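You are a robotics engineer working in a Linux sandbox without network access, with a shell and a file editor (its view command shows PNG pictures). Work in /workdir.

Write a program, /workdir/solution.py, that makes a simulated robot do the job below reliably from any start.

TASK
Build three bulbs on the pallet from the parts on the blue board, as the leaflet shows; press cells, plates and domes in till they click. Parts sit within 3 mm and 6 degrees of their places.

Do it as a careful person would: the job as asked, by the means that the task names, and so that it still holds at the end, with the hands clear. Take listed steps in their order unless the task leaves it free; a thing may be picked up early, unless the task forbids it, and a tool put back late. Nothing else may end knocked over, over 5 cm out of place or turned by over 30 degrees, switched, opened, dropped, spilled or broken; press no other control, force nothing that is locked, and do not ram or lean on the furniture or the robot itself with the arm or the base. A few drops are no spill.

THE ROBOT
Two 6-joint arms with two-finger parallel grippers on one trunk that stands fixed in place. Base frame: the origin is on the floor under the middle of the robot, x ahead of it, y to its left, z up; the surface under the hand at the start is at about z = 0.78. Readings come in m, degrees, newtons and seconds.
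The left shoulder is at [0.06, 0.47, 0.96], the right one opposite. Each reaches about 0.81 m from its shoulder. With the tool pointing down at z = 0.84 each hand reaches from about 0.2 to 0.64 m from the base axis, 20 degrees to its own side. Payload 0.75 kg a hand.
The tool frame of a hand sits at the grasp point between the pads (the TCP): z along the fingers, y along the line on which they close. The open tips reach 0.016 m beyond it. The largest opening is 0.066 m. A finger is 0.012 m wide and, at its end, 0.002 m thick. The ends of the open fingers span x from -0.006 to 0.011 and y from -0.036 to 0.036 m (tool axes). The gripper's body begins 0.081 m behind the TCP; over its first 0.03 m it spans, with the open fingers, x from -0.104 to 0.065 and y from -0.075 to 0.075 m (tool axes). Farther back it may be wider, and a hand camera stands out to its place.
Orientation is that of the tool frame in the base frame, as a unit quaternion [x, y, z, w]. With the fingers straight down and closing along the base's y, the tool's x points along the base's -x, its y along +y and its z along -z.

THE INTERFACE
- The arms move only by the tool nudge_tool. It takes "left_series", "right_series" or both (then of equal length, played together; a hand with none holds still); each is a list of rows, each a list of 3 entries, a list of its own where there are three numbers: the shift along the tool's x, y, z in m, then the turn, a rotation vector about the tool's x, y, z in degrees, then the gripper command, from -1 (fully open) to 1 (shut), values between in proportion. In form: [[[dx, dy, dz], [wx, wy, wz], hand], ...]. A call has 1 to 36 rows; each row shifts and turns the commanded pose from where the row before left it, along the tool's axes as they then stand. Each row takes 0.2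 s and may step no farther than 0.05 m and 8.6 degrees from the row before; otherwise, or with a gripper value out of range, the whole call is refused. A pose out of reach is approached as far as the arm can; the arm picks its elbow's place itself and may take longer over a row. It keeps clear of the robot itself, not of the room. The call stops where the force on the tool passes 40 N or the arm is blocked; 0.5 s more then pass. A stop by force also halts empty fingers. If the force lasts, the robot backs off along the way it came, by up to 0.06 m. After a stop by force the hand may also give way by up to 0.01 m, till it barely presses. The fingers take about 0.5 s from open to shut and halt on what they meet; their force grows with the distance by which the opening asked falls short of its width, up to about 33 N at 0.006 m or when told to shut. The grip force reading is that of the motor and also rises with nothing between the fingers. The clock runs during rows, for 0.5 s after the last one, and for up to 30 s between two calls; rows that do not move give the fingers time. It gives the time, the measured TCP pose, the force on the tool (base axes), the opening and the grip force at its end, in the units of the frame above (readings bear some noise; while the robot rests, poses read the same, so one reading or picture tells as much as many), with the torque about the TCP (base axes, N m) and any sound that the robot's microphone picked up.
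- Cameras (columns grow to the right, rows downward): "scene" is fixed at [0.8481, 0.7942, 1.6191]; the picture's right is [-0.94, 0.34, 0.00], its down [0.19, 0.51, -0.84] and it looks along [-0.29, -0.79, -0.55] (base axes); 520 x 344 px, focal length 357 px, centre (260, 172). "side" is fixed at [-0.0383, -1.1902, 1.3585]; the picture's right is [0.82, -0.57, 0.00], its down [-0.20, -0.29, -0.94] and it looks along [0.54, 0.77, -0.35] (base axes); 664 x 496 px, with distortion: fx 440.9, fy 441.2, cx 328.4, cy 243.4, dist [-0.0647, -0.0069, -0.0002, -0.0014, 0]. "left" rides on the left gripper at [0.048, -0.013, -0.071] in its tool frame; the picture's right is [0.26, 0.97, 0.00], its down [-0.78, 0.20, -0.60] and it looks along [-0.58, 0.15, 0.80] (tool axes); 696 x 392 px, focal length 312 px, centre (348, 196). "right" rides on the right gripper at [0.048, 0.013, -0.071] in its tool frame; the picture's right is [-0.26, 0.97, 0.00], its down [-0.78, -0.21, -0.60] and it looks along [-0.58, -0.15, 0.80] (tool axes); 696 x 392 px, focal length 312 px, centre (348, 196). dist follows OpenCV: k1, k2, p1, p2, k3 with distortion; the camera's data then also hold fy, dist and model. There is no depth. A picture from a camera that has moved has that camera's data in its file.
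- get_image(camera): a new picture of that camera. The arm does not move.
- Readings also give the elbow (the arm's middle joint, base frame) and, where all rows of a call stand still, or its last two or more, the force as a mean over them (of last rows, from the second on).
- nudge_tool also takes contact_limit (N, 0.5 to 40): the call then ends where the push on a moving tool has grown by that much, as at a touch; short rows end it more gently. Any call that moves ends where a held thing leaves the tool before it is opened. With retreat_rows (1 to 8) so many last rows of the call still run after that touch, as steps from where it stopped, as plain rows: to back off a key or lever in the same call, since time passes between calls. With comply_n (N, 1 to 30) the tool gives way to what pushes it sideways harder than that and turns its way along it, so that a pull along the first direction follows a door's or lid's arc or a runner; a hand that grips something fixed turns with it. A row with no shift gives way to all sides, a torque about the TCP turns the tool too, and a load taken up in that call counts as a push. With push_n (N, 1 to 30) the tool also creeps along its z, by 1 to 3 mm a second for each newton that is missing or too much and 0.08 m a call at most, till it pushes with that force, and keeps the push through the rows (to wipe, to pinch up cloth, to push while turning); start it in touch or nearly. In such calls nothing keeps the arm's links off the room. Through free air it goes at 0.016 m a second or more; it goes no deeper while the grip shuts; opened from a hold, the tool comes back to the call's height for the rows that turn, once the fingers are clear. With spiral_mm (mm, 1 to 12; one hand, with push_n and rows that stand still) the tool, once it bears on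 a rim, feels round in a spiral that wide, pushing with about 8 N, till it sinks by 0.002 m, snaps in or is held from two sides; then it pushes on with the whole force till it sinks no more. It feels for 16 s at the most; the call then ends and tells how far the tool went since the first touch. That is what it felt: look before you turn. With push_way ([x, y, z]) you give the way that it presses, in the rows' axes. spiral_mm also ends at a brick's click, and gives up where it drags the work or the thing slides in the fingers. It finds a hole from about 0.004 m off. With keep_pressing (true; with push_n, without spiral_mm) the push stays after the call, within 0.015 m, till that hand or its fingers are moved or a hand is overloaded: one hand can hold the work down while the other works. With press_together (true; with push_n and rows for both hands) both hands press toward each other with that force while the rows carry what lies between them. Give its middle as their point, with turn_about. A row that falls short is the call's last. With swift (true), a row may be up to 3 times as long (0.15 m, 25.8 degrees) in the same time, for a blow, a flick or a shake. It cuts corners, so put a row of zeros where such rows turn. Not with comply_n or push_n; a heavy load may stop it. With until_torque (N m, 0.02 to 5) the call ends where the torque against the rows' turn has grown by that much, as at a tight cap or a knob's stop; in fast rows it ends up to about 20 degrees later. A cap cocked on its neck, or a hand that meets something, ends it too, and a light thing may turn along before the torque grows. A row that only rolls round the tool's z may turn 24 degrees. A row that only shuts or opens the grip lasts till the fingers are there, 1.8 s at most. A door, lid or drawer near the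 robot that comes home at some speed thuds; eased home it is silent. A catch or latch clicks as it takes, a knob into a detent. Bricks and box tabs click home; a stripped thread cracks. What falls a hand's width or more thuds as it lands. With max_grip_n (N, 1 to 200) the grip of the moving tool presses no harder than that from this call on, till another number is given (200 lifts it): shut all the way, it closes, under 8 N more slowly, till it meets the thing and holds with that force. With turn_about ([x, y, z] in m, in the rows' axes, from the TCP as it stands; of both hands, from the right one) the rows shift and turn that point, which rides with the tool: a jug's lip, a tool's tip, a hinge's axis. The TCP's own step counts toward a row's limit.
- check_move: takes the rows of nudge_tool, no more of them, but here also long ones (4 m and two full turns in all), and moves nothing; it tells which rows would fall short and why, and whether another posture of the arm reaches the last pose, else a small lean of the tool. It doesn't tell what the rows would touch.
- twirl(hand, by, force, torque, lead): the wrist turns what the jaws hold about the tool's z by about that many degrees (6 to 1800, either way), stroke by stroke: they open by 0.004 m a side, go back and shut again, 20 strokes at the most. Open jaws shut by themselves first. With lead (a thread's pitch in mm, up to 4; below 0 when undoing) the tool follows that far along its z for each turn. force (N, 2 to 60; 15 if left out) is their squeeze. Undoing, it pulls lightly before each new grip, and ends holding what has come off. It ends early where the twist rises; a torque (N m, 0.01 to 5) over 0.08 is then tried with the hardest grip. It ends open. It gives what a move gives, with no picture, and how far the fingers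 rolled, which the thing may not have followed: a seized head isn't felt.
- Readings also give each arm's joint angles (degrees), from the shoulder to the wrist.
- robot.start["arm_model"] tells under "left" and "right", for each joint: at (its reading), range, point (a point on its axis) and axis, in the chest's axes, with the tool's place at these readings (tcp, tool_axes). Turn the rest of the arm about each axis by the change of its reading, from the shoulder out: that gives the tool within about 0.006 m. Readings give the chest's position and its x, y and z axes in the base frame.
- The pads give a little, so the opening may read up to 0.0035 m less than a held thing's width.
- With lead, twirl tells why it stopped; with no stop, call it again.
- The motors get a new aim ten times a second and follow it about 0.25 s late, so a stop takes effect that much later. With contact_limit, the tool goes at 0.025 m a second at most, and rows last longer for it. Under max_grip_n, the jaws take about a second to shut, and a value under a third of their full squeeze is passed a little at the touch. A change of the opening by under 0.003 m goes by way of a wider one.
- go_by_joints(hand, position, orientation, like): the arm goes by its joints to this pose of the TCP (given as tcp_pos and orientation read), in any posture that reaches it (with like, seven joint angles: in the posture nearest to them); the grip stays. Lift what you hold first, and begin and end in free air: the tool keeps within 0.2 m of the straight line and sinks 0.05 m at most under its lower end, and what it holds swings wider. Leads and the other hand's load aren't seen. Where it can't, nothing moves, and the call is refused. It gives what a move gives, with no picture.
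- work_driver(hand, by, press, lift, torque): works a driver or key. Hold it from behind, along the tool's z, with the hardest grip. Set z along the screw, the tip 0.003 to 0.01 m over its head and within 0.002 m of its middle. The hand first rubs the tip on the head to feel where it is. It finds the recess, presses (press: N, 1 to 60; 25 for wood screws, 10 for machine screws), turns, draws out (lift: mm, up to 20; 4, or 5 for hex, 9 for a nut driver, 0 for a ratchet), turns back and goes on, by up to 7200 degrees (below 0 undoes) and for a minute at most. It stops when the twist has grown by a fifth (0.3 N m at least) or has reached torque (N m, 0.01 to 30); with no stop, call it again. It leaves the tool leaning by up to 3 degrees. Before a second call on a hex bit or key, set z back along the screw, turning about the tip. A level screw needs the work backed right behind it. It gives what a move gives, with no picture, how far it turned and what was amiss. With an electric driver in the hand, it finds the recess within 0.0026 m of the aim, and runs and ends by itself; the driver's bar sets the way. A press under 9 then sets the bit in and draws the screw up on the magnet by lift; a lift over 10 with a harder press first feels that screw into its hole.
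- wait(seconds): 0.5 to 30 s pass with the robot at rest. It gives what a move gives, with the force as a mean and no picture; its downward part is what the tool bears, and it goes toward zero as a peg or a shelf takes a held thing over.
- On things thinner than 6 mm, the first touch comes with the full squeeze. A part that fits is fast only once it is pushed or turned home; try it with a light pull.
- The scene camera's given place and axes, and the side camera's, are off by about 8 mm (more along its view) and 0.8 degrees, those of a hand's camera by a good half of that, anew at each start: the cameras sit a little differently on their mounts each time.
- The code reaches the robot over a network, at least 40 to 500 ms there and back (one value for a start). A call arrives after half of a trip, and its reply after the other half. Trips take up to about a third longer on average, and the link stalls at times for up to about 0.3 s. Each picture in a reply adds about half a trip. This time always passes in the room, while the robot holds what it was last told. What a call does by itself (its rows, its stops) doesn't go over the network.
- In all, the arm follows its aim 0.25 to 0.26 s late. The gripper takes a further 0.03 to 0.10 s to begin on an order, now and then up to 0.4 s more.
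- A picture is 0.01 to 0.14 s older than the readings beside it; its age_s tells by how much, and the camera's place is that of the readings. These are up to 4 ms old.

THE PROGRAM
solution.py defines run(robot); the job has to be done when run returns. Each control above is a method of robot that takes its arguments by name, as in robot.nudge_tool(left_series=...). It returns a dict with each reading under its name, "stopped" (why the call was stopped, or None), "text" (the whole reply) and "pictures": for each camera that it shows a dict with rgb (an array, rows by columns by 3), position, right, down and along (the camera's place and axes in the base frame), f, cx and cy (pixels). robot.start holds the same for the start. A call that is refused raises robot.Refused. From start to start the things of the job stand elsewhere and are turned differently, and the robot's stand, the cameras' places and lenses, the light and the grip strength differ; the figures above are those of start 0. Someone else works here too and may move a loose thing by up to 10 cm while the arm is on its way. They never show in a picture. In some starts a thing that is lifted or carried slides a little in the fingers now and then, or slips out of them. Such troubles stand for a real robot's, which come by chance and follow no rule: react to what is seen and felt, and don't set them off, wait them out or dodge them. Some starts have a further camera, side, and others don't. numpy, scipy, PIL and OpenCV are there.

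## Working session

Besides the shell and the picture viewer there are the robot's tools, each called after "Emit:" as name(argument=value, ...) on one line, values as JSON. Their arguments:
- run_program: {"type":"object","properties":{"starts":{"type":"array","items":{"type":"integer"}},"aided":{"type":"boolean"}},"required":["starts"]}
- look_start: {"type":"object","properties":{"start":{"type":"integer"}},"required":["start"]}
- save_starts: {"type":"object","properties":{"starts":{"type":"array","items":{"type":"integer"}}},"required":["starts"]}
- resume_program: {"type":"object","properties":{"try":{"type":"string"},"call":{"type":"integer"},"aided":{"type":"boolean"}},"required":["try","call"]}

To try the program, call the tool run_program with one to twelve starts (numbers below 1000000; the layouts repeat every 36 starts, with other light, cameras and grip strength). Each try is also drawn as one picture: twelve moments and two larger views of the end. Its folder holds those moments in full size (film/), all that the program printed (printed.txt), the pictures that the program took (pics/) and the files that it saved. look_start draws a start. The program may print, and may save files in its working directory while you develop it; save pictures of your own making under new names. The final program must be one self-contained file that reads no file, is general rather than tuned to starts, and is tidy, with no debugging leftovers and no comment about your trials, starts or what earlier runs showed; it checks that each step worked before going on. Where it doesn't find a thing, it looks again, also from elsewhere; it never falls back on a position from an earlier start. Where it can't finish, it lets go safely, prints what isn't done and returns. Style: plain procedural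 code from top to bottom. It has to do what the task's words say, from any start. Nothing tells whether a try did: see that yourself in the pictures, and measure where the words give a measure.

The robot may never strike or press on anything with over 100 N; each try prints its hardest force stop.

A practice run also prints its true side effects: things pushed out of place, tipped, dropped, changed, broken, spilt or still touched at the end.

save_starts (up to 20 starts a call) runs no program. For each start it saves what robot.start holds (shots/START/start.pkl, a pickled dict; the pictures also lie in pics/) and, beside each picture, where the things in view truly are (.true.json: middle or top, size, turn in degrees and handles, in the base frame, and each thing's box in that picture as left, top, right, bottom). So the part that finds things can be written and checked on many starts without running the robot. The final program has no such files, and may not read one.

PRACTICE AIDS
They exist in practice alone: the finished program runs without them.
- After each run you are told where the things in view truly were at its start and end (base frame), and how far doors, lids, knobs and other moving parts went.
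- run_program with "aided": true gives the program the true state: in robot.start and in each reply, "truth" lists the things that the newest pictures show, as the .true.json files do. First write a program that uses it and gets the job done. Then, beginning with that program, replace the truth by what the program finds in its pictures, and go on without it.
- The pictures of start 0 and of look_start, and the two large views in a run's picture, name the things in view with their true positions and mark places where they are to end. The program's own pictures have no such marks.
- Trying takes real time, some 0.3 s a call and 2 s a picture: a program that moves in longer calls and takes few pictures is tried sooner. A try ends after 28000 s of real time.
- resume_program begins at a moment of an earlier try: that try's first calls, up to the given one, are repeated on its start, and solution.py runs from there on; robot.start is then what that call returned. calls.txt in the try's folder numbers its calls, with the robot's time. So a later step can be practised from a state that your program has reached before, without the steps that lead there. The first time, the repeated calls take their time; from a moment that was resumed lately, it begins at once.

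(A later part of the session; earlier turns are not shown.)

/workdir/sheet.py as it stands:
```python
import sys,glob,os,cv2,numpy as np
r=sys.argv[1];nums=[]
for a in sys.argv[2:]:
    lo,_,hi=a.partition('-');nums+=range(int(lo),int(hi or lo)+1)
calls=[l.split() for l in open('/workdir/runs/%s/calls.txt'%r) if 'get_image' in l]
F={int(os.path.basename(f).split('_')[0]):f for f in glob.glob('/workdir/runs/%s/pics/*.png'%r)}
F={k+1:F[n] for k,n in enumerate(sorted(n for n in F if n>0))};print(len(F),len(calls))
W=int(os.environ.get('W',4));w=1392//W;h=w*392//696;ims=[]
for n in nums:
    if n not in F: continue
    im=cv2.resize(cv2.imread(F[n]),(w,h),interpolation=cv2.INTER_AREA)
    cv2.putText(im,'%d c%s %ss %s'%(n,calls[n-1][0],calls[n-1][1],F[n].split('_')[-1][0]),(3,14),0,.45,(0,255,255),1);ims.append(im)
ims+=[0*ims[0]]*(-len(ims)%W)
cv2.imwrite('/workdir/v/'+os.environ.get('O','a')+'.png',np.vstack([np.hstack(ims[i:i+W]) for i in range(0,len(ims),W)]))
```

View /workdir/v/a.png

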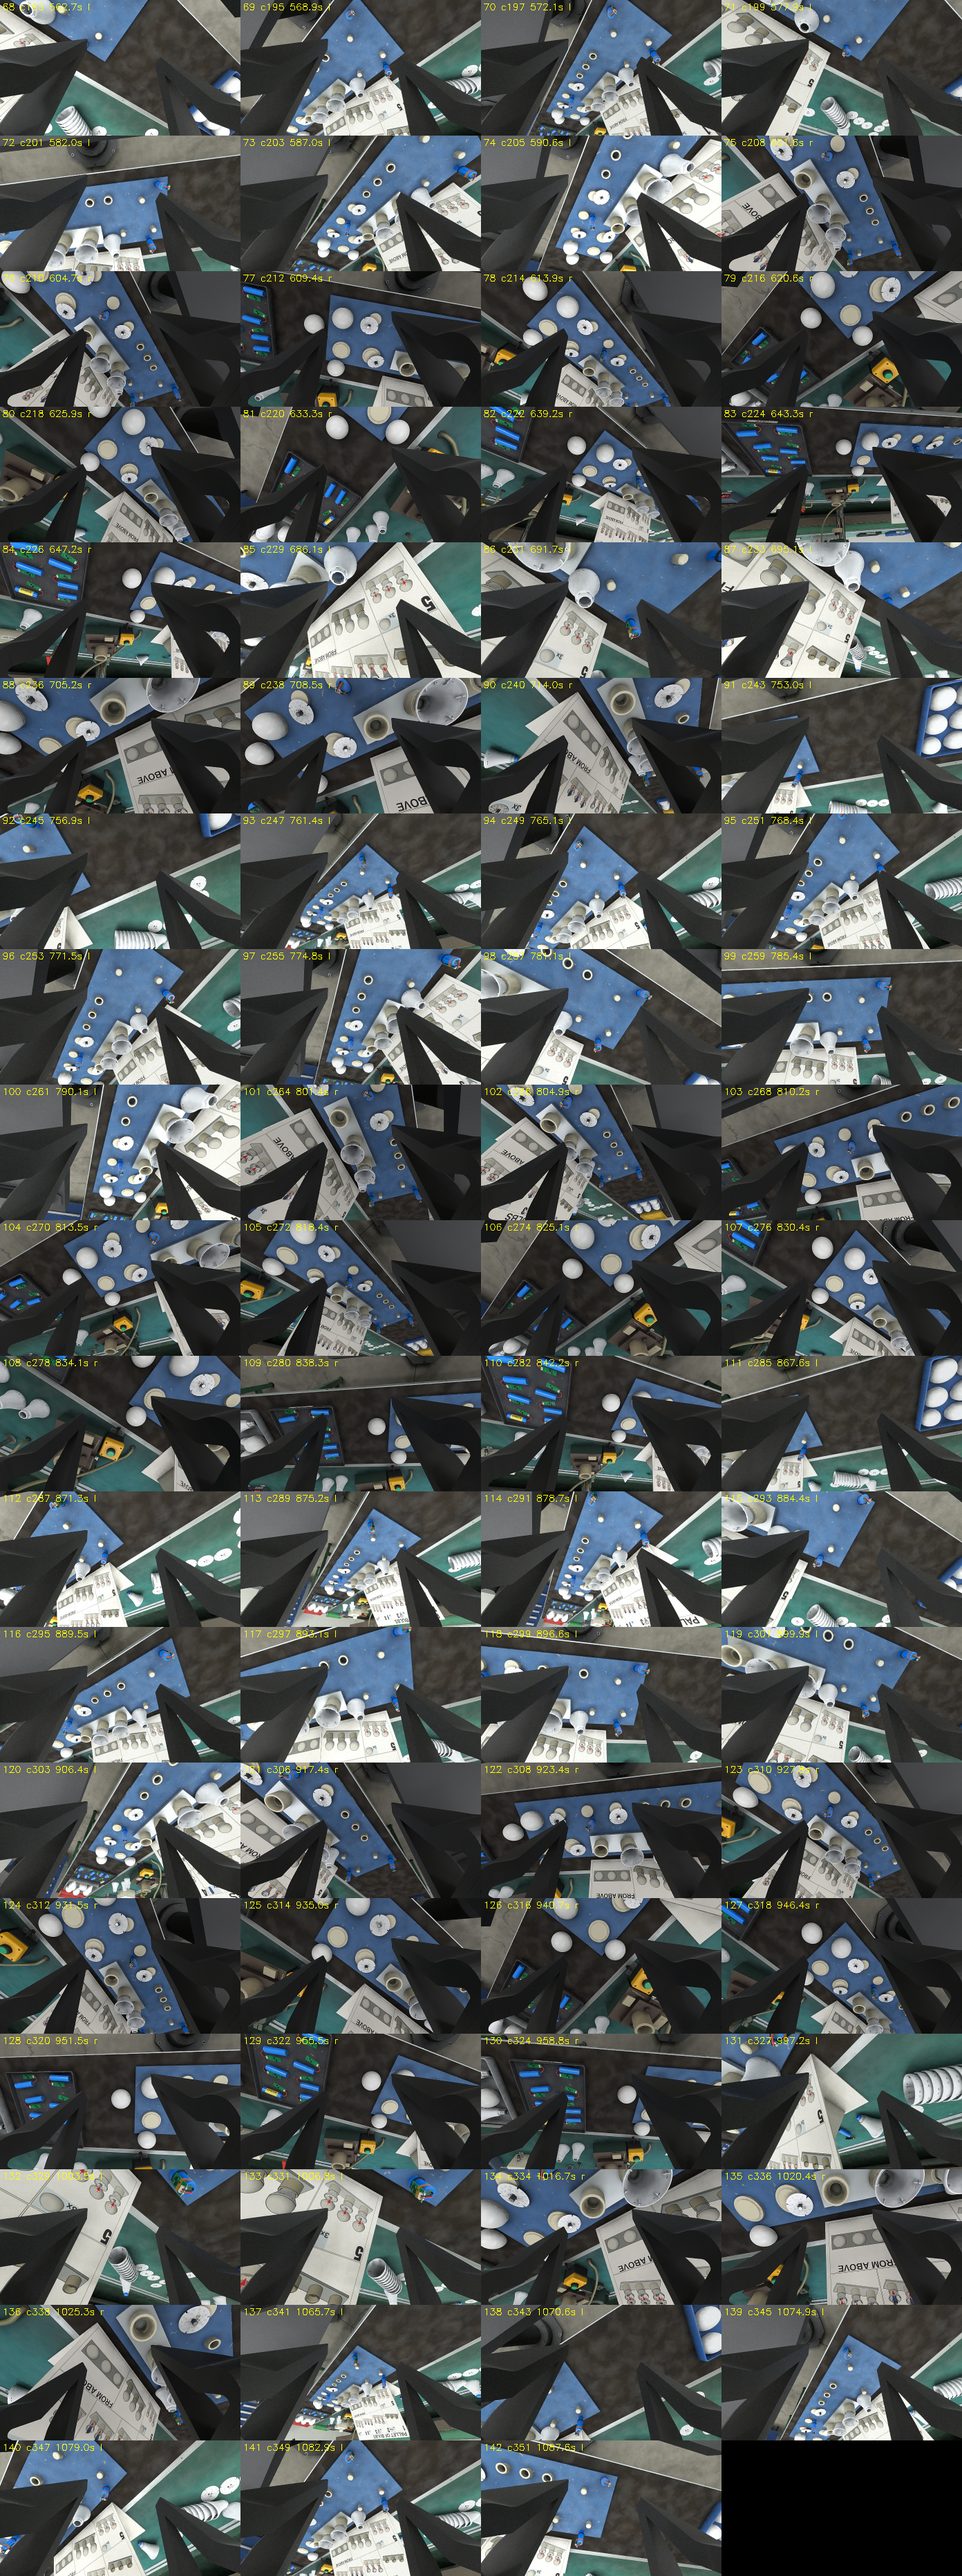

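```bash
cd /workdir && sed -n 1130,1640p solution.py
```

```text
def room_for(job, tool, width, skip):
    """The room that is left at a pose of the tool, on the way to it and where the tips sweep as they shut, beyond
    a margin that grows from the tips on. It shrinks if one survey after the other has found no way to go on."""
    sweep = np.linspace(0.27, 0.5, 6)[:, None] * [0, width, 0]
    points = np.r_[gripper_points(width), FINGERTIP + sweep, FINGERTIP - sweep]
    margins = np.minimum(0.0015 + 0.08 * (FINGERTIP[2] - points[:, 2]), 0.012) / max(job["surveys"], 1)
    return (gaps(job, apply(tool, [points, points - 0.02 * UP]), skip) - margins).min()


# ---------------------------------------------------------------- ways to hold the parts

HOVER = 0.045


def make_grasp(kind, spot, depth, lean, widths, grip, force, reads):
    """Fingers that move along the part's y at a spot of it, lean about that line and reach so deep past it;
    their openings before and after, the grip that takes hold and its force, and what opening then reads."""
    axes = pointing(0, lean)
    tip = np.array(spot) + depth * axes[:, 2]
    return {"kind": kind, "tool": pose(tip - axes @ FINGERTIP, axes), "spot": np.array(spot), "lean": lean,
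            "width": widths[0], "release": widths[1], "grip": grip, "force": force, "reads": reads}


# A housing is held by fingers spread inside its mouth, or by its neck; a plate by its capacitor, or across
# its edges if it is upside down; a dome round its widest, or by fingers spread inside if its mouth is up.
GRASPS = ([make_grasp("housing", (0.00032 * lean, 0, 0.053), 0, lean, (0.002, 0.002), -1, 200, (0.026, 0.06))
           for lean in (-20, -10, 0, 10, 20, 30)]
          + [make_grasp("housing", (0, 0, 0.042), 0.002, lean, (0.064, 0.064), 1, 20, (0.033, 0.056))
             for lean in (-130, -90, -75, -65, 65, 75, 90, 130)]
          + [make_grasp("cell", (0, 0, 0.06), 0.003, lean, (0.04, 0.032), 1, 200, (0.015, 0.027))
             for lean in (-75, -60, -45, -30, -15, 0, 15, 30, 45, 60, 75)]
          + [make_grasp("cell", (0, 0, height), 0.003, lean, (0.036, 0.032), 1, 200, (0.015, 0.027))
             for height in (0.012, 0.036, 0.056) for lean in (-88, 88)]
          + [make_grasp("plate", (0, 0, 0.0088), 0.003, lean, (0.026, 0.026), 1, 200, (0.007, 0.013))
             for lean in (-30, -15, 0, 15, 30, 45)]
          + [make_grasp("plate", (0, 0, 0.001), 0.004, lean, (FULL_OPENING, FULL_OPENING), 1, 10, (0.048, 0.062))
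             for lean in (-118, -108, 108, 118, 128)]
          + [make_grasp("dome", DOME_CENTRE, depth, lean, (FULL_OPENING, FULL_OPENING), 1, 15, (0.052, 0.0652))
             for depth, leans in ((-0.005, (-30, -15, 0, 15, 30, 45)), (0.003, (-115, -108, 115, 122, 128)))
             for lean in leans]
          + [make_grasp("dome", (0, 0, 0.002), 0.008, lean, (0.002, 0.002), -1, 200, (0.03, 0.06))
             for lean in (-150, -165, 180, 165, 150)]
          + [make_grasp("press", (0, 0, 0.004 * abs(np.sin(np.radians(lean)))), 0, lean, (0, 0), 1, 200, ())
             for lean in (-30, -15, 0, 15, 30, 42, 52)])
SPINS = np.array([pose(rotation=turn([0, 0, spin])) for spin in range(0, 360, 10)])


def backed_off(tool, distance=HOVER):
    return shifted(tool, -distance * tool[:3, 2])


def strain(arm, tools):
    """What it costs the arm to work at poses: it is least exact when stretched or near its limits."""
    reach, twist, bend, roll = posture(arm, tools)
    excesses = np.array([(reach - 0.51) / 0.035, (0.25 - reach) / 0.03, (abs(twist) - 40) / 40, (35 - bend) / 10,
                         (bend - 108) / 8, (abs(roll) - 130) / 20, abs(roll) / 150,
                         angle_between(tools[..., :3, 2], -UP) / 45])
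    return np.where(reachable(arm, tools), (np.maximum(excesses, 0) ** 2).sum(0), np.inf)


def awkwardness(job, part, grasp, tools):
    """What speaks against a grasp at its spins round a part: one finger lower than the other, a finger on
    a cell's circuit board, a cell that the camera sees end on, and failures there before."""
    cost = (grasp["lean"] / 90) ** 2 + 6 * tools[:, 2, 1] ** 2 + np.where(tools[:, 2, 2] < -0.15, 0, np.inf)
    if part.get("sided"):
        cost += 3 * SPINS[:, 1, 0] ** 2
    if part["kind"] == "cell" and -40 < grasp["lean"] < 0:
        cost += 5
    for failed in job["failed"]:
        cost += 3 * ((length(tools[:, :3, 3] - failed[:3, 3]) < 0.02) & (abs(tools[:, :3, 1] @ failed[:3, 1]) > 0.9))
    return cost


def working_poses(job, part, skip, width="width"):
    """For each hand and grasp, the cheapest pose of the tool at a part that can be reached,
    left again and is clear of everything: {(hand, number of the grasp): (cost, pose, part)}."""
    best = {}
    for number, grasp in enumerate(GRASPS):
        for hand in HANDS if grasp["kind"] == part["kind"] else ():
            tools = part["pose"] @ SPINS @ grasp["tool"]
            costs = strain(job[hand], tools) + awkwardness(job, part, grasp, tools)
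            costs[~reachable(job[hand], shifted(tools, 0.03 * UP), stretch=0.6)] = np.inf
            least = 20
            for k in np.argsort(costs):
                if costs[k] >= least:
                    break
                room = room_for(job, tools[k], grasp[width], skip)
                cost = costs[k] + 4 * max(1 - room / 0.006, 0) ** 2
                if room > 0 and cost < least:
                    least, best[hand, number] = cost, (cost, tools[k], part)
    return best


# ---------------------------------------------------------------- planning a move

# The height of each part's foot in a finished bulb.
SEAT_Z = {"housing": 0.813, "cell": 0.803, "plate": 0.879, "dome": 0.883}
RELAY_COST = 5.0
# The tilt at which a part is laid down, and how far over the board: a plate or a dome then tips onto its foot.
LAYING = {"housing": (73, 0), "cell": (92, 0), "plate": (56, 0.015), "dome": (53, 0.02)}


def seated(job, kind=None):
    return [part for part in job["parts"] if "socket" in part and kind in (None, part["kind"])]


def loose(job, kind):
    return [part for part in job["parts"] if "socket" not in part and part["kind"] == kind]


def open_sockets(job, kind):
    return [socket for socket in range(3) if all(part["socket"] != socket for part in seated(job, kind))]


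def kind_due(job):
    """The kind of part whose turn it is; None once all are in."""
    return next((kind for kind in KINDS if open_sockets(job, kind)), None)


def seat(job, kind, socket):
    """Where a part belongs in one of the bulbs."""
    return {"kind": kind, "pose": pose([*socket_top(job, socket)[:2], SEAT_Z[kind]]), "socket": socket}


def squatters(job, kind, socket):
    """The loose parts of a kind that lie askew on their seat in a bulb."""
    return [part for part in loose(job, kind) if overlap(part, seat(job, kind, socket))]


def seat_poses(job, kind, socket):
    """The poses in which a part can be let go at its seat; a cell drops the last of the way."""
    target = seat(job, kind, socket)
    if kind == "cell":
        target["pose"] = shifted(target["pose"], 0.017 * UP)
    return working_poses(job, target, squatters(job, kind, socket), "release")


def least_cost(poses):
    return min([cost for cost, _, _ in poses.values()], default=np.inf)


def can_give_way(part, grasp):
    """A lying housing slides off fingers that spread in it; a standing one tips when its neck is gripped."""
    return part["kind"] == "housing" and (grasp["grip"] < 0) == (tilt(part["pose"]) > 45)


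def cheapest(picks, puts):
    """The cheapest hand and grasp that serve both ends of a move."""
    moves = [{"cost": cost + 15 * can_give_way(part, GRASPS[key[1]]) + puts[key][0], "hand": key[0],
              "grasp": GRASPS[key[1]], "pick": tool, "part": part, "put": puts[key][1], "target": puts[key][2]}
             for key, (cost, tool, part) in picks.items() if key in puts]
    return min(moves, key=lambda option: option["cost"], default={"cost": np.inf})


def free_spots(job, part, attitude, spacing):
    """Poses of a part in this attitude on the bare board with room around, the roomiest in each stretch of it."""
    kind = part["kind"]
    body = apply(attitude, np.r_[surface(kind, 32), surface(kind, 32) * [0.5, 0.5, 1]][::3])
    base = body[body[:, 2] < body[:, 2].min() + 0.002]
    xs, ys = np.meshgrid(np.arange(-0.12, 0.121, 0.01), np.arange(-0.36, 0.361, 0.012))
    places = np.stack([xs, ys, np.full_like(xs, BOARD_Z - min(body[:, 2].min(), 0))], -1).reshape(-1, 3)
    places = places[on_board(places[:, None] + base, -0.012).all(1)]
    places = places[gaps(job, places[:, None] + body[::40], [part], furniture=[]).min(1) > 0.005]
    rooms = gaps(job, places[:, None] + body, [part], furniture=[]).min(1)
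    spots = []
    for k in np.argsort(-rooms):
        if rooms[k] > 0.005 and all(length(places[k] - spot["pose"][:3, 3]) > spacing for spot in spots):
            spots.append({"kind": kind, "pose": shifted(attitude, places[k]), "room": rooms[k]})
    return spots


def relay_poses(job, part, spots, puts):
    """The poses in which to leave a part at one of these spots; their cost includes taking it on from there."""
    best = {}
    for spot in spots:
        there = working_poses(job, spot, [part])
        onward = cheapest(there, puts)["cost"] + 3 * max(1 - spot["room"] / 0.015, 0) + RELAY_COST
        for key, (cost, tool, _) in there.items():
            if cost + onward < best.get(key, (np.inf,))[0]:
                best[key] = (cost + onward, tool, spot)
    return best


def plan_relay(job, part, picks, puts):
    """The cheapest move to a free spot from which the part can go on to its seat. One that lies
    or is upside down, and is hard to stand up at once, is first laid down elsewhere; one that is
    hemmed in upside down is before that moved as it is."""
    stands = relay_poses(job, part, free_spots(job, part, np.eye(4), 0.055), puts)
    plans = [cheapest(picks, stands)]
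    if plans[0]["cost"] > 4 * RELAY_COST and tilt(part["pose"]) > 30:
        lean, height = LAYING[part["kind"]]
        spots = [dict(spot, pose=shifted(spot["pose"], height * UP)) for spin in SPINS[::3]
                 for spot in free_spots(job, part, spin @ pose(rotation=turn([0, lean, 0])), 0.12)]
        laid = relay_poses(job, part, spots, stands)
        plans.append(cheapest(picks, laid))
        if tilt(part["pose"]) > 120:
            spots = free_spots(job, part, flipped(np.eye(4), 0 * UP), 0.05)
            plans.append(cheapest(picks, relay_poses(job, part, spots, laid)))
    return min(plans, key=lambda plan: plan["cost"])


def plan_move(job, kind):
    """The next move that brings a part of this kind into or nearer to its seat. A lying part that can go
    straight there comes first, while there is the most room; else the hardest seat."""
    parts, sockets = loose(job, kind), open_sockets(job, kind)
    parts, sockets = next(((squatters(job, kind, socket), [socket]) for socket in sockets
                           if squatters(job, kind, socket)), (parts, sockets))
    picks = [working_poses(job, part, [part]) for part in parts]
    puts = [seat_poses(job, kind, socket) for socket in sockets]
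    direct = [[cheapest(pick, put) for put in puts] for pick in picks]
    pairs = zip(*linear_sum_assignment([[min(option["cost"], 15) for option in row] for row in direct]))
    order = [(tilt(parts[i]["pose"]) > 45 and direct[i][j]["cost"] < 15, least_cost(puts[j]), i, j) for i, j in pairs]
    for _, _, i, j in sorted(order, reverse=True):
        best = dict(direct[i][j], target=seat(job, kind, sockets[j]))
        if best["cost"] > RELAY_COST + 4 and picks[i] and puts[j]:
            best = min(best, plan_relay(job, parts[i], picks[i], puts[j]), key=lambda option: option["cost"])
        if best["cost"] < np.inf:
            return best
    return None


def plan_rescue(job, kind):
    """A move that fetches a later part from where the seated parts of this kind would shut it in."""
    others = [part for part in job["parts"] if "socket" in part or part["kind"] != kind]
    later = dict(job, parts=others + [seat(job, kind, socket) for socket in open_sockets(job, kind)])
    for part in others:
        if "socket" in part or length(middle(part) - socket_top(job, 1)) > 0.25:
            continue
        now = working_poses(job, part, [part])
        if least_cost(working_poses(later, part, [part])) > least_cost(now) + 4:
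            crowded = dict(later, parts=later["parts"] + loose(job, kind))
            plan = plan_relay(crowded, part, now, seat_poses(later, part["kind"], 1))
            if plan["cost"] < np.inf:
                return plan
    return None


# ---------------------------------------------------------------- getting about

def crossing(arm, start, end):
    """Readings on the straight way between two, with the wrist's joints turning evenly."""
    first, last = wrist_state(arm, start), wrist_state(arm, end)
    count = int(max(length(end[:3, 3] - start[:3, 3]) / 0.035, length(last[3:] - first[3:]) / 7)) + 2
    return [within_reach(arm, pose(place, tool_axes(arm, state)), 0.597)
            for place, state in zip(np.linspace(start[:3, 3], end[:3, 3], count), np.linspace(first, last, count))]


def carried_points(job, hand):
    """Points on the gripper and on what it holds, in the tool's frame."""
    held = job[hand]["held"]
    load = apply(held["pose"], surface(held["kind"], 8)) if held else np.zeros((0, 3))
    return np.r_[gripper_points(max(opening(job, hand), (1 - job[hand]["grip"]) * FULL_OPENING / 2)), load]


def travel(job, hand, target):
    """Rise, cross over as low as is safe and come down to the target. False if the arm was stopped."""
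    arm = job[hand]
    ends = read_pose(job["reply"], hand), pose_to_read(arm, target)
    points, options = carried_points(job, hand), []
    for height in np.arange(min(end[2, 3] for end in ends), 1.12, 0.015):
        path = crossing(arm, *[shifted(end, UP * max(height - end[2, 3], 0)) for end in ends])
        gap = gaps(job, np.array([apply(true_pose(arm, read), points) for read in path])).min()
        options.append((min(gap, 0.022) - 0.02 * height, path))
        if gap > 0.022:
            break
    path = max(options, key=lambda option: option[0])[1]
    return follow(job, hand, line(ends[0], path[0], 0.025) + path + path[-1:] + line(path[-1], ends[1], 0.018))


def park(job, hand):
    arm = job[hand]
    place = apply(arm["base"], arm["shoulder"] + [0.22, 0, 0.12])
    if length(tool_pose(job, hand)[:3, 3] - place) > 0.04:
        travel(job, hand, pose(place, pointing(outward(arm, place))))


def make_way_for(job, hand):
    park(job, HANDS[1 - HANDS.index(hand)])


# ---------------------------------------------------------------- looking

def viewing_pose(arm, target, distance, slant, yaw):
    """The tool's pose that shows the target just above the fingertips, seen at this slant."""
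    axes = pointing(yaw, slant - 20)
    return pose(target - distance * pointing(yaw, slant)[:, 2] - axes @ arm["read_mount"][:3, 3], axes)


def viewing_poses(job, spots, height, count):
    """Poses of the hands, drawn anew each time, that together show these spots best and from all sides."""
    random, options, gains = job["random"], [], []
    for hand in HANDS:
        arm = job[hand]
        for target in random.choice(spots, 12 * count + 150):
            slant, yaw = random.uniform(0, 40), 0.7 * outward(arm, target) + random.uniform(-50, 50)
            tool = viewing_pose(arm, target, height / np.cos(np.radians(slant)), slant, yaw)
            if strain(arm, tool) < 10 and gaps(job, apply(tool, gripper_points(FULL_OPENING)[::5])).min() > height / 6:
                view = dict(arm["lens"], frame=tool @ arm["mount"])
                rays = spots - view["frame"][:3, 3]
                sharpness = sample(view["free"], project(view, spots)) * (height / length(rays)) ** 3
                gains.append(sharpness[:, None, None] * (np.eye(3) - unit(rays)[:, :, None] * unit(rays)[:, None]))
                options.append((hand, tool))
    known, chosen = 0.1 * np.eye(3), []
    while options and len(chosen) < count:
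        best = np.argmin((np.linalg.det(known + np.array(gains)) ** -0.15).sum(1))
        known = known + gains.pop(best)
        chosen.append(options.pop(best))
    return sorted(chosen, key=lambda option: (option[0], -option[1][1, 3]))


def overview_poses(job):
    xs, ys = np.meshgrid(*[np.arange(*span, 0.05) for span in WORK_AREA])
    spots = np.stack([xs, ys, np.full_like(xs, 0.81)], -1).reshape(-1, 3)
    return viewing_poses(job, spots[gap_to_leaflet(job["leaflet"], spots) > 0], 0.33, 20)


def clear_of(view, parts):
    """The mask of the pixels that neither the fingers nor these parts hide."""
    hidden = np.zeros_like(view["free"])
    for part in parts:
        points = apply(part["pose"], surface(part["kind"]))
        if ((points - view["frame"][:3, 3]) @ view["frame"][:3, 2]).min() > 0.005:
            fill_hull(hidden, project(view, points))
    return view["free"] * (1 - cv2.dilate(hidden, np.ones((7, 7), np.uint8)))


def in_world(view, arm, held):
    return dict(held, pose=view["frame"] @ inverse(arm["mount"]) @ held["pose"])


def look(job, hand):
    """Take a picture with a hand's camera, and learn from the landmarks in it."""
    arm = job[hand]
    view = snapshot(job, hand)
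    view["clear"] = clear_of(view, job["parts"] + ([in_world(view, arm, arm["held"])] if arm["held"] else []))
    allow_drift(arm, 0.0003, 0.03)
    learn_errors(arm, [view], np.r_[BOARD_MARKS, pallet_marks(job["pallet"])], (6, 4, 2))
    add_colours(view, arm["board"])
    return view


def tour(job, poses, shoot=look):
    """Take a picture at each of these poses."""
    views = []
    for hand, tool in poses:
        make_way_for(job, hand)
        job[hand]["grip"] = -1.0
        travel(job, hand, tool)
        views.append(shoot(job, hand))
    return views


def look_closely(job, place):
    return tour(job, viewing_poses(job, np.r_[circle(place, 0.035, 8), [place + 0.035 * UP]], 0.2, 3))


# ---------------------------------------------------------------- taking stock

def follow_pallet(job, views):
    """Measure where the pallet stands on the board; what is seated on it has moved along."""
    pallet = job["pallet"]
    for reach in (9, 6, 4, 2):
        centre, normal, pull = apply(pallet, SOCKETS[1]), np.diag([4e4, 4e4, 0.1]), np.zeros(3)
        for view in views_of(views, centre, 0.1):
            misses, found, jacobian = landmark_misses(view, pallet_marks(pallet), reach)
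            swing = np.r_[np.radians(cross(UP, view["frame"][:3, 3] - centre)), UP]
            jacobian, weights = np.c_[jacobian[:, :2], jacobian @ swing], found * trust(misses, reach)
            normal, pull = normal + jacobian.T @ (weights[:, None] * jacobian), pull + jacobian.T @ (weights * misses)
        x, y, yaw = np.linalg.solve(normal, pull)
        pallet = shifted(turned_about(centre, yaw * UP) @ pallet, [x, y, 0])
    for part in seated(job):
        part["pose"] = pallet @ inverse(job["pallet"]) @ part["pose"]
    job["pallet"] = pallet


def is_in_seat(part, seat_pose):
    """A dome is nearly a ball, so only its centre counts."""
    point, lean = (DOME_CENTRE, 0) if part["kind"] == "dome" else (np.zeros(3), tilt(part["pose"]))
    miss = apply(part["pose"], point) - apply(seat_pose, point)
    return length(miss[:2]) < 0.004 and abs(miss[2]) < 0.004 and lean < 6


def peering_into(view, housing):
    """The picture with all of a housing masked out but what its mouth shows."""
    hidden = np.zeros_like(view["free"])
    fill_hull(hidden, project(view, apply(housing["pose"], surface("housing"))))
    fill_hull(hidden, project(view, apply(housing["pose"], circle(BORE[0][-2] * UP, BORE[1][-2], 24))), 0)
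    return dict(view, free=view["free"] * (1 - hidden))


def fit_on_seat(job, kind, socket, views):
    """The best fit of a part that is in its seat in a bulb, or lies askew on it.
    Less is asked of a cell, whose circuit board hides much of what the housing's mouth shows.
    A housing's rim looks much like a dome, but there is none where the plate's capacitor shows."""
    target = seat(job, kind, socket)["pose"]
    views = views_of(views, apply(target, SHAPES[kind]["middle"]))[:6]
    if kind == "cell":
        views = [peering_into(view, seat(job, "housing", socket)) for view in views]
    raised = shifted(target, (0.02 if kind == "cell" else 0.007) * UP)
    guesses = [target] + [raised @ turned_about(0.01 * UP, 15 * way) for way in spokes(8)]
    fits = [fit_part(kind, guess, views, reaches)
            for guess in guesses for reaches in ((10, 7, 5, 3, 2, 2), (4, 3, 2, 2))]
    part = dict(max(fits, key=merit), views=views)
    if kind == "cell":
        part["support"] *= 1.8 * part["seen"] / (part["seen"] + 40)
    if kind == "dome" and capacitor_share(seat(job, "plate", socket), views) > 0.28:
        part["support"] = 0.0
    if is_in_seat(part, target):
        part.update(pose=target, socket=socket, home=kind == "housing")
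    return part


def take_stock(job, views, least):
    """Replace all that is known of the loose parts by what these pictures show with at least this merit."""
    wanted, due = {kind: 3 - len(seated(job, kind)) for kind in KINDS}, kind_due(job)
    found = [part for socket in open_sockets(job, due) for part in [fit_on_seat(job, due, socket, views)]
             if merit(part) > 0.65]
    found += [part for part in find_parts(job, views, wanted, seated(job) + found) if merit(part) > least]
    job["parts"] = seated(job) + [part for kind in KINDS
                                  for part in [part for part in found if part["kind"] == kind][:wanted[kind]]]


def forget_missing_housings(job, views):
    """Count a socket as empty again if its housing, while still open, is no longer seen in it."""
    for socket in set(open_sockets(job, "plate")) - set(open_sockets(job, "housing")):
        fit = fit_on_seat(job, "housing", socket, views)
        if fit["seen"] > 200 and merit(fit) < 0.3:
            job["parts"] = [part for part in job["parts"] if part.get("socket") != socket]


def sort_out(job, views):
    """Take stock from an overview, and look more closely at what is unsure or may hide in a bulb."""
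    follow_pallet(job, views)
    forget_missing_housings(job, views)
    take_stock(job, views, 0.4)
    due = kind_due(job)
    unsure = [part for kind in KINDS for part in loose(job, kind) if merit(part) < 0.75]
    if due and sum(merit(part) > 0.75 for part in loose(job, due)) < len(open_sockets(job, due)):
        unsure += [seat(job, due, socket) for socket in open_sockets(job, due)]
    if unsure:
        take_stock(job, views + [view for part in unsure for view in look_closely(job, middle(part))], 0.6)
    job["in doubt"] = False


def survey(job):
    """Look over the whole work area anew, from other places than the last time."""
    sort_out(job, tour(job, overview_poses(job)))


def calibrate_hand(job, hand, poses):
    """Calibrate a hand on the board. Gives the pictures that it took, or none if it failed."""
    views = tour(job, [option for option in poses if option[0] == hand], snapshot)
    travel(job, hand, max(views, key=lambda view: (blueness(view) > 0.12).sum())["tool"])
    set_grip(job, hand, 0.0)
    views.append(snapshot(job, hand))
    if not calibrate(job[hand], views):
        return []
    job[hand]["board"] = board_colour(views)
    for view in views:
        add_colours(view, job[hand]["board"])
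    return views


def set_up(job):
    """Find the board, calibrate both hands on it and find what is on it. False if the board is not found."""
    start = job["robot"].start
    scene = make_view(start["pictures"]["scene"], picture_pose(start["pictures"]["scene"]))
    board = find_board([scene] + [job[hand]["lens"] for hand in HANDS])
    for hand in HANDS:
        job[hand]["base"] = inverse(board)
    poses, overview = overview_poses(job), []
    for hand in HANDS:
        views = calibrate_hand(job, hand, poses) or calibrate_hand(job, hand, overview_poses(job))
        if not views:
            return False
        overview += views
    job["leaflet"] = find_leaflet(overview)
    sort_out(job, overview)
    return True


# ---------------------------------------------------------------- picking up

def aligned(frame, onto):
    """The frame moved onto another's origin and axis, with as little spin as can be."""
    return pose(onto[:3, 3], turn_onto(frame[:3, 2], onto[:3, 2]) @ frame[:3, :3])


def forget(job, part):
    job["parts"] = [other for other in job["parts"] if other is not part]


def refit(part, view):
    """Sharpen a part's pose with a new picture, or follow it if it has been shifted a little.
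    False if the picture does not show the part there."""
    kind, views = part["kind"], [view] + part.get("views", [])[:5]
    stayed = fit_part(kind, part["pose"], views, (5, 3, 2, 2), (0.002, 0.002, 0.001, 3, 3, 3))
    here = merit(fit_part(kind, stayed["pose"], [view], (2, 2), (0.0004, 0.0004, 0.0004, 0.5, 0.5, 0.5)))
    moved = max([fit_part(kind, part["pose"], [view], reaches, (0.005, 0.005, 0.0004, 1, 1, 5))
                 for reaches in ((25, 16, 12, 8, 5, 3, 2, 2), (9, 5, 3, 2, 2))], key=merit)
    if max(here, merit(moved)) < 0.55:
        return False
    part.update(laid_to_rest(dict(stayed, views=views) if here > 0.75 * merit(moved) else dict(moved, views=[view])))
    return True


def is_by_neck(grasp):
    return grasp["kind"] == "housing" and grasp["grip"] > 0
```

```bash
cd /workdir && O=a W=3 python3 sheet.py 052_start280 27-38; sed -n 1640,2012p solution.py
```

```text
157 157


def take_hold(job, hand):
    """Shut on a part or spread in it. A housing creeps off fingers that spread hard, so those then ease."""
    grasp = job[hand]["held"]["grasp"]
    set_grip(job, hand, grasp["grip"], max_grip_n=grasp["force"])
    if grasp["grip"] < 0:
        set_grip(job, hand, grip_for(opening(job, hand) + 0.0015))


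def is_holding(job, hand):
    """Whether the fingers halt where the part is; eased ones have to feel for it."""
    if job[hand]["held"]["grasp"]["grip"] < 0:
        take_hold(job, hand)
    return fingers_halted(job, hand)


def fingers_halted(job, hand):
    low, high = job[hand]["held"]["grasp"]["reads"]
    return low < opening(job, hand) < high


def fits_in_shade(held, view):
    """The good fits of a held housing that shows dark against a bright backdrop, however it has slid."""
    shaded, spot, shifts = dict(view, white=-view["white"]), held["grasp"]["spot"], (-0.006, 0, 0.006)
    guesses = [shifted(turned_about(apply(held["pose"], spot), [0, swing, 0]) @ held["pose"], [x, 0, z])
               for x in shifts for z in shifts for swing in (-10, 0, 10)]
    fits = [fit_part("housing", guess, [shaded], (16, 10, 6, 3, 2, 2), (0.004, 0.0007, 0.004, 6, 6, 6), spot)
            for guess in guesses]
    fits.append(fit_part("housing", held["pose"], [shaded], (4, 3, 2, 2), (0.001, 0.0007, 0.001, 6, 6, 6), spot))
    return [fit for fit in fits if merit(fit) > 0.56]


def check_hold(job, hand):
    """Measure how the part sits in the fingers; False if the picture does not show that.
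    The part is taken to have slid only if that fits clearly better."""
    held = job[hand]["held"]
    view = dict(look(job, hand), frame=job[hand]["mount"])
    swing = 0.5 if held["kind"] == "dome" else 6
    searches = (0.001, (4, 3, 2, 2)), (0.003, (12, 8, 5, 3, 2, 2)), (0.006, (30, 20, 12, 7, 4, 2, 2))
    fits = [fit_part(held["kind"], held["pose"], [view], reaches, (shift, 0.0007, shift, swing, swing, swing),
                     held["grasp"]["spot"]) for shift, reaches in searches]
    if is_by_neck(held["grasp"]) and max(map(merit, fits)) < 0.6:
        fits += fits_in_shade(held, view)
    fit = max(fits, key=lambda fit: merit(fit) + 0.08 * (fit is fits[0]))
    if merit(fit) > 0.4:
        held["pose"] = fit["pose"]
    return merit(fit) > 0.4


def let_go(job, hand, width):
    """Stop pushing, bring the fingers to this opening and draw them back."""
    arm, read = job[hand], read_pose(job["reply"], hand)
    arm.update(held=None, slack=np.zeros(6))
    send(job, hand, rows_along(arm, read, [read]) + still_rows(2, arm["grip"]) + still_rows(3, grip_for(width)))
    clear = shifted(backed_off(tool_pose(job, hand), 0.01), 0.01 * UP)
    move(job, hand, clear, shifted(backed_off(clear, 0.025), 0.015 * UP), pace=0.008)


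def grip_part(job, plan):
    """Bring the fingers round the part, where it was last seen, and take hold. True if they then halt on it."""
    hand, grasp, part = plan["hand"], plan["grasp"], plan["part"]
    tool = aligned(plan["pick"] @ inverse(grasp["tool"]), part["pose"]) @ grasp["tool"]
    if not settle(job, hand, tool, FINGERTIP, tool[:3, 2], (0.0013, 0.0015), 11):
        return False
    job[hand]["held"] = {"kind": part["kind"], "pose": inverse(tool_pose(job, hand)) @ part["pose"], "grasp": grasp}
    take_hold(job, hand)
    return fingers_halted(job, hand)


def lift(job, hand):
    """Lift what is held. A housing's neck tapers, so there the opening tells how far it has slid."""
    held = job[hand]["held"]
    if not move(job, hand, shifted(tool_pose(job, hand), 0.04 * UP), pace=0.007) or not fingers_halted(job, hand):
        return False
    if is_by_neck(held["grasp"]):
        height = np.interp(opening(job, hand) / 2 + 0.0005, *SHAPES["housing"]["corners"].T)
        held["pose"] = held["pose"] @ pose(UP * max(0.0465 - height, 0))
    return True


def pick_up(job, plan):
    """Look at the part once more, grip it and lift it. True if it is then in the hand."""
    hand, grasp, part = plan["hand"], plan["grasp"], plan["part"]
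    job[hand]["grip"] = grip_for(grasp["width"])
    expected = apply(part["pose"], grasp["spot"][2] * UP)
    if travel(job, hand, backed_off(plan["pick"])) and refit(part, look(job, hand)):
        if length(apply(part["pose"], grasp["spot"][2] * UP) - expected) > 0.008:
            return False
        if grip_part(job, plan) and lift(job, hand):
            forget(job, part)
            check_hold(job, hand)
            return True
        let_go(job, hand, grasp["width"])
    job["failed"].append(plan["pick"])
    job["in doubt"] = True
    return False


# ---------------------------------------------------------------- putting down

RIM_Z = SEAT_Z["housing"] + SHAPES["housing"]["height"]
# For each kind of part, how high its foot is when it is lined up just clear of its seat, where it is then sent
# to touch it, when it has surely entered it and at the deepest that it is pressed; and the most force to use.
FITTING = {"housing": (0.826, 0.815, 0.8185, 0.815, 3), "cell": (0.827, 0.817, 0.8175, 0.8145, 2),
           "plate": (0.888, 0.881, 0, 0.875, 11), "dome": (0.889, 0.885, 0, 0.879, 11)}
# Where to aim, one try after the other, if a part does not go in.
AIMS = np.r_[np.zeros((2, 3)), 0.0015 * spokes(3), -0.0025 * spokes(3)]
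PRESS_HEIGHT = {"cell": 0.073, "plate": 0.015, "dome": 0.04}


def held_pose(job, hand):
    return tool_pose(job, hand) @ job[hand]["held"]["pose"]


def tool_for(job, plan, height):
    """The tool's pose at which the held part stands as its target does, over where it is aimed and at this height."""
    held = job[plan["hand"]]["held"]["pose"]
    place = pose([*plan["aim"][:2], height], plan["target"]["pose"][:3, :3])
    return aligned(plan["put"] @ held, place) @ inverse(held)


def lower(job, plan, height, within, tries, free=True):
    hand = plan["hand"]
    return settle(job, hand, tool_for(job, plan, height), job[hand]["held"]["pose"][:3, 3], -UP, within, tries, free)


def press(job, hand, target, point, most):
    """Press a point of the tool down to its place at the target, the harder the longer it is held up,
    till it is there or something clicks."""
    clicks, force, before = job["clicks"], 2.0, np.inf
    for _ in range(16):
        height = -miss_at(job, hand, target, point)[2]
        force, before = force * (1.55 if height > before - 0.0007 else 1), height
        if height < 0 or force > 1.1 * most or not bear_down(job, hand, target, point, force) or job["clicks"] > clicks:
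            break


def bring_over(job, plan):
    """Carry the part to just above its target, and measure its hold again there. False if that fails."""
    hand, target = plan["hand"], plan["target"]
    height = target["pose"][2, 3]
    if "socket" in target:
        height = SOCKETS[0][2] if target["kind"] == "housing" else RIM_Z
    if not travel(job, hand, tool_for(job, plan, height + 0.02)) or not fingers_halted(job, hand):
        return False
    return check_hold(job, hand) or is_holding(job, hand)


def put_in(job, plan):
    """Lower the held part to its target; press a plate or a dome till it clicks. True if it may be let go."""
    hand, kind, clicks = plan["hand"], plan["target"]["kind"], job["clicks"]
    if "socket" not in plan["target"]:
        if lower(job, plan, plan["aim"][2] + 0.005, (0.002, 0.002), 8):
            lower(job, plan, plan["aim"][2] - 0.001, (0.003, 0.001), 3, free=False)
        return True
    clear, touch, entered, deepest, force = FITTING[kind]
    lower(job, plan, clear, (0.001, 0.0016), 11)
    lower(job, plan, touch, (0.003, 0.002), 1, free=False)
    if job["clicks"] == clicks and fingers_halted(job, hand):
        press(job, hand, tool_for(job, plan, deepest), job[hand]["held"]["pose"][:3, 3], force)
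    return job["clicks"] > clicks or held_pose(job, hand)[2, 3] < entered


def check_seat(job, part, socket):
    """See whether a part that has been left at a bulb is squarely in its seat, askew on it or gone."""
    fit = fit_on_seat(job, part["kind"], socket, look_closely(job, middle(part)))
    if merit(fit) > 0.6:
        forget(job, part)
        job["parts"].append(fit)
    else:
        part.pop("socket", None)
        job["in doubt"] = True


def try_target(job, plan):
    """Try the held part at its target, aiming a little differently after each miss, till it is in or lost.
    A housing sits ever worse in the fingers, so it is soon left in its socket's mouth to be taken anew."""
    hand, is_housing = plan["hand"], plan["target"]["kind"] == "housing"
    for attempt in range(len(AIMS)):
        plan["aim"] = plan["target"]["pose"][:3, 3] + AIMS[job["misses"] % len(AIMS)]
        if not fingers_halted(job, hand):
            break
        if bring_over(job, plan):
            job["misses"] = 0 if put_in(job, plan) else job["misses"] + 1
            stretched = not reachable(job[hand], tool_pose(job, hand), stretch=0.565)
            in_mouth = is_housing and held_pose(job, hand)[2, 3] < SOCKETS[0][2] - 0.012
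            if job["misses"] == 0 or in_mouth and (attempt >= 3 or stretched):
                break


def put_down(job, plan):
    """Put the held part at its target, let go and see where it has come to rest."""
    hand, target, clicks = plan["hand"], plan["target"], job["clicks"]
    try_target(job, plan)
    lost = not fingers_halted(job, hand)
    part = dict(target, pose=aligned(held_pose(job, hand), target["pose"]), sided=plan["part"].get("sided"))
    in_housing = target["kind"] == "cell" and "socket" in target and not lost
    let_go(job, hand, opening(job, hand) + 0.007 if in_housing else plan["grasp"]["width"])
    part["home"] = job["clicks"] > clicks
    if lost and not part["home"] or abs(plan["grasp"]["lean"]) > 90:
        job["in doubt"] = True
        return
    job["parts"].append(part)
    if "socket" in part:
        if part["kind"] == "housing":
            check_seat(job, part, part["socket"])
    elif not refit(part, look(job, hand)):
        job["in doubt"] = not any(refit(part, view) for view in look_closely(job, middle(part)))


def hover_over(job, part, socket):
    """Bring shut fingers over a bulb. Gives the hand, or None if none gets there, and its pose
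    with the tips where the top of the part belongs."""
    top = shifted(seat(job, part["kind"], socket)["pose"], PRESS_HEIGHT[part["kind"]] * UP)
    poses = working_poses(job, {"kind": "press", "pose": top}, [part])
    if not poses:
        return None, top
    (hand, _), (_, tool, _) = min(poses.items(), key=lambda item: item[1][0])
    make_way_for(job, hand)
    job[hand]["grip"] = 1.0
    return hand if travel(job, hand, shifted(tool, 0.026 * UP)) else None, tool


def press_home(job, part):
    """Press on a part's top with shut fingers. If it does not click, look how it lies,
    unless it has now been seen in its seat and pressed three times."""
    clicks, socket = job["clicks"], part["socket"]
    hand, tool = hover_over(job, part, socket)
    if hand:
        settle(job, hand, shifted(tool, 0.004 * UP), FINGERTIP, -UP, (0.0015, 0.002), 7)
        press(job, hand, shifted(tool, -0.013 * UP), FINGERTIP, 18)
        move(job, hand, shifted(tool, 0.036 * UP), pace=0.01)
    part["home"] = job["clicks"] > clicks
    if part["home"]:
        return
    job["failed"].append(tool)
    job["pressed"] += [(part["kind"], socket)] * ("support" in part)
    if job["pressed"].count((part["kind"], socket)) < 3:
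        check_seat(job, part, socket)
    else:
        print(f"The {part['kind']} of bulb {socket + 1} is in its seat, but no click was heard.")
        job["clicks"] += 1
        part["home"] = True


def stir(job, cell, socket):
    """Run shut fingers round the inside of a housing, so that a cell that sticks askew in it comes free and drops."""
    job["stirred"].append(socket)
    hand, tool = hover_over(job, cell, socket)
    if hand:
        away = unit((socket_top(job, socket) - apply(cell["pose"], 0.06 * UP)) * [1, 1, 0])
        angles, sense = np.arange(0, 401, 20), (-1) ** len(job["stirred"])
        radii = np.interp(angles, (0, 90, 320, 400), (0.012, 0.02, 0.02, 0.012))
        ring = [shifted(tool, 0.005 * tool[:3, 2] * [1, 1, 0] + radius * turn(sense * angle * UP) @ away)
                for angle, radius in zip(angles, radii)]
        if settle(job, hand, ring[0], FINGERTIP, -UP, (0.002, 0.0015), 7):
            follow(job, hand, [pose_to_read(job[hand], place) for place in ring], free=False)
        move(job, hand, shifted(tool_pose(job, hand), 0.036 * UP), pace=0.01)
    check_seat(job, cell, socket)


def straighten(job, dome, centre):
    """Take a bulb that sticks askew in its socket by its dome, whose centre is seen here, and stand it upright."""
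    target = seat(job, "dome", dome["socket"])
    seen = {"kind": "dome", "pose": pose(centre - DOME_CENTRE)}
    plan = cheapest(*[working_poses(job, part, [dome]) for part in (seen, target)])
    if plan["cost"] == np.inf:
        return
    hand = plan["hand"]
    plan.update(put=plan["pick"], aim=target["pose"][:3, 3])
    make_way_for(job, hand)
    job[hand]["grip"] = -1.0
    travel(job, hand, backed_off(plan["pick"]))
    look(job, hand)
    if grip_part(job, plan):
        lower(job, plan, held_pose(job, hand)[2, 3], (0.0015, 0.003), 5, free=False)
        press(job, hand, tool_for(job, plan, SEAT_Z["dome"] - 0.001), job[hand]["held"]["pose"][:3, 3], 5)
    let_go(job, hand, FULL_OPENING)


# ---------------------------------------------------------------- the job

def do_next(job):
    """Do the next thing that is to be done. False if there is none, or no way to do it is found."""
    clicked = [part for part in seated(job) if part["home"] and part["kind"] != "housing"]
    if len(clicked) > max(job["clicks"], 0):
        clicked[-1]["home"] = False
    for part in seated(job):
        if not part["home"]:
            press_home(job, part)
            return True
    kind = kind_due(job)
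    if kind is None:
        return False
    for socket in open_sockets(job, "cell"):
        if squatters(job, "cell", socket) and not job["in doubt"] and job["stirred"].count(socket) < 6:
            stir(job, squatters(job, "cell", socket)[0], socket)
            return True
    plan = None
    if not job["in doubt"] and loose(job, kind):
        plan = plan_rescue(job, kind) or plan_move(job, kind)
    if plan is None:
        job["surveys"] += 1
        if job["surveys"] > 4:
            return False
        survey(job)
        return True
    make_way_for(job, plan["hand"])
    if pick_up(job, plan):
        job["surveys"] = 0
        put_down(job, plan)
    return True


def inspect(job):
    """Look at the finished bulbs and straighten those that stand askew. Gives the domes that are not seen in place."""
    doubtful = seated(job, "dome")
    for attempt in range(4):
        spots = np.vstack([circle(middle(dome), 0.03, 6) for dome in doubtful])
        views = tour(job, viewing_poses(job, spots, 0.2, 2 + len(doubtful)))
        fits = [(dome, fit_on_seat(job, "dome", dome["socket"], views)) for dome in doubtful]
        doubtful = [dome for dome, fit in fits if merit(fit) < 0.5 or "socket" not in fit]
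        askew = [(dome, fit) for dome, fit in fits if merit(fit) > 0.5 and "socket" not in fit]
        if not doubtful or attempt == 3:
            break
        for dome, fit in askew:
            straighten(job, dome, apply(fit["pose"], DOME_CENTRE))
        doubtful = seated(job, "dome") if askew else doubtful
    return doubtful


def set_down_anywhere(job, hand):
    """Lower what a hand still holds till it rests on something, and let go."""
    held = job[hand]["held"]
    drop = apply(held_pose(job, hand), surface(held["kind"]))[:, 2].min() - MAT_Z
    for down in np.arange(0, drop, 0.015):
        if not settle(job, hand, shifted(tool_pose(job, hand), -min(0.015, drop - down) * UP), FINGERTIP, -UP,
                      (0.01, 0.002), 3, free=False):
            break
    let_go(job, hand, held["grasp"]["release"])


def build(job):
    """Build the bulbs as far as can be. Gives what is not done."""
    if not set_up(job):
        return ["the board was not found"]
    for _ in range(60):
        if not do_next(job):
            break
    missing = [f"bulb {socket + 1} has no {kind} clicked in" for kind in KINDS for socket in range(3)
               if not any(part["socket"] == socket and part["home"] for part in seated(job, kind))]
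    return missing or [f"bulb {dome['socket'] + 1} is not seen upright in its socket" for dome in inspect(job)]


def new_job(robot):
    return {"robot": robot, "reply": robot.start, "random": np.random.default_rng(0), "clicks": 0, "surveys": 0,
            "misses": 0, "in doubt": False, "parts": [], "failed": [], "pressed": [], "stirred": [],
            "pallet": np.eye(4), "leaflet": leaflet_pose(0.15, 0, 0),
            **{hand: new_arm(robot.start, hand) for hand in HANDS}}


def run(robot):
    job = new_job(robot)
    try:
        undone = build(job)
    except robot.Refused as refusal:
        undone = [f"the work was broken off, as a move was refused ({refusal})"]
    for hand in HANDS:
        if job[hand]["held"]:
            set_down_anywhere(job, hand)
        park(job, hand)
    print("Not done: " + "; ".join(undone) if undone else "All three bulbs are built.")
```

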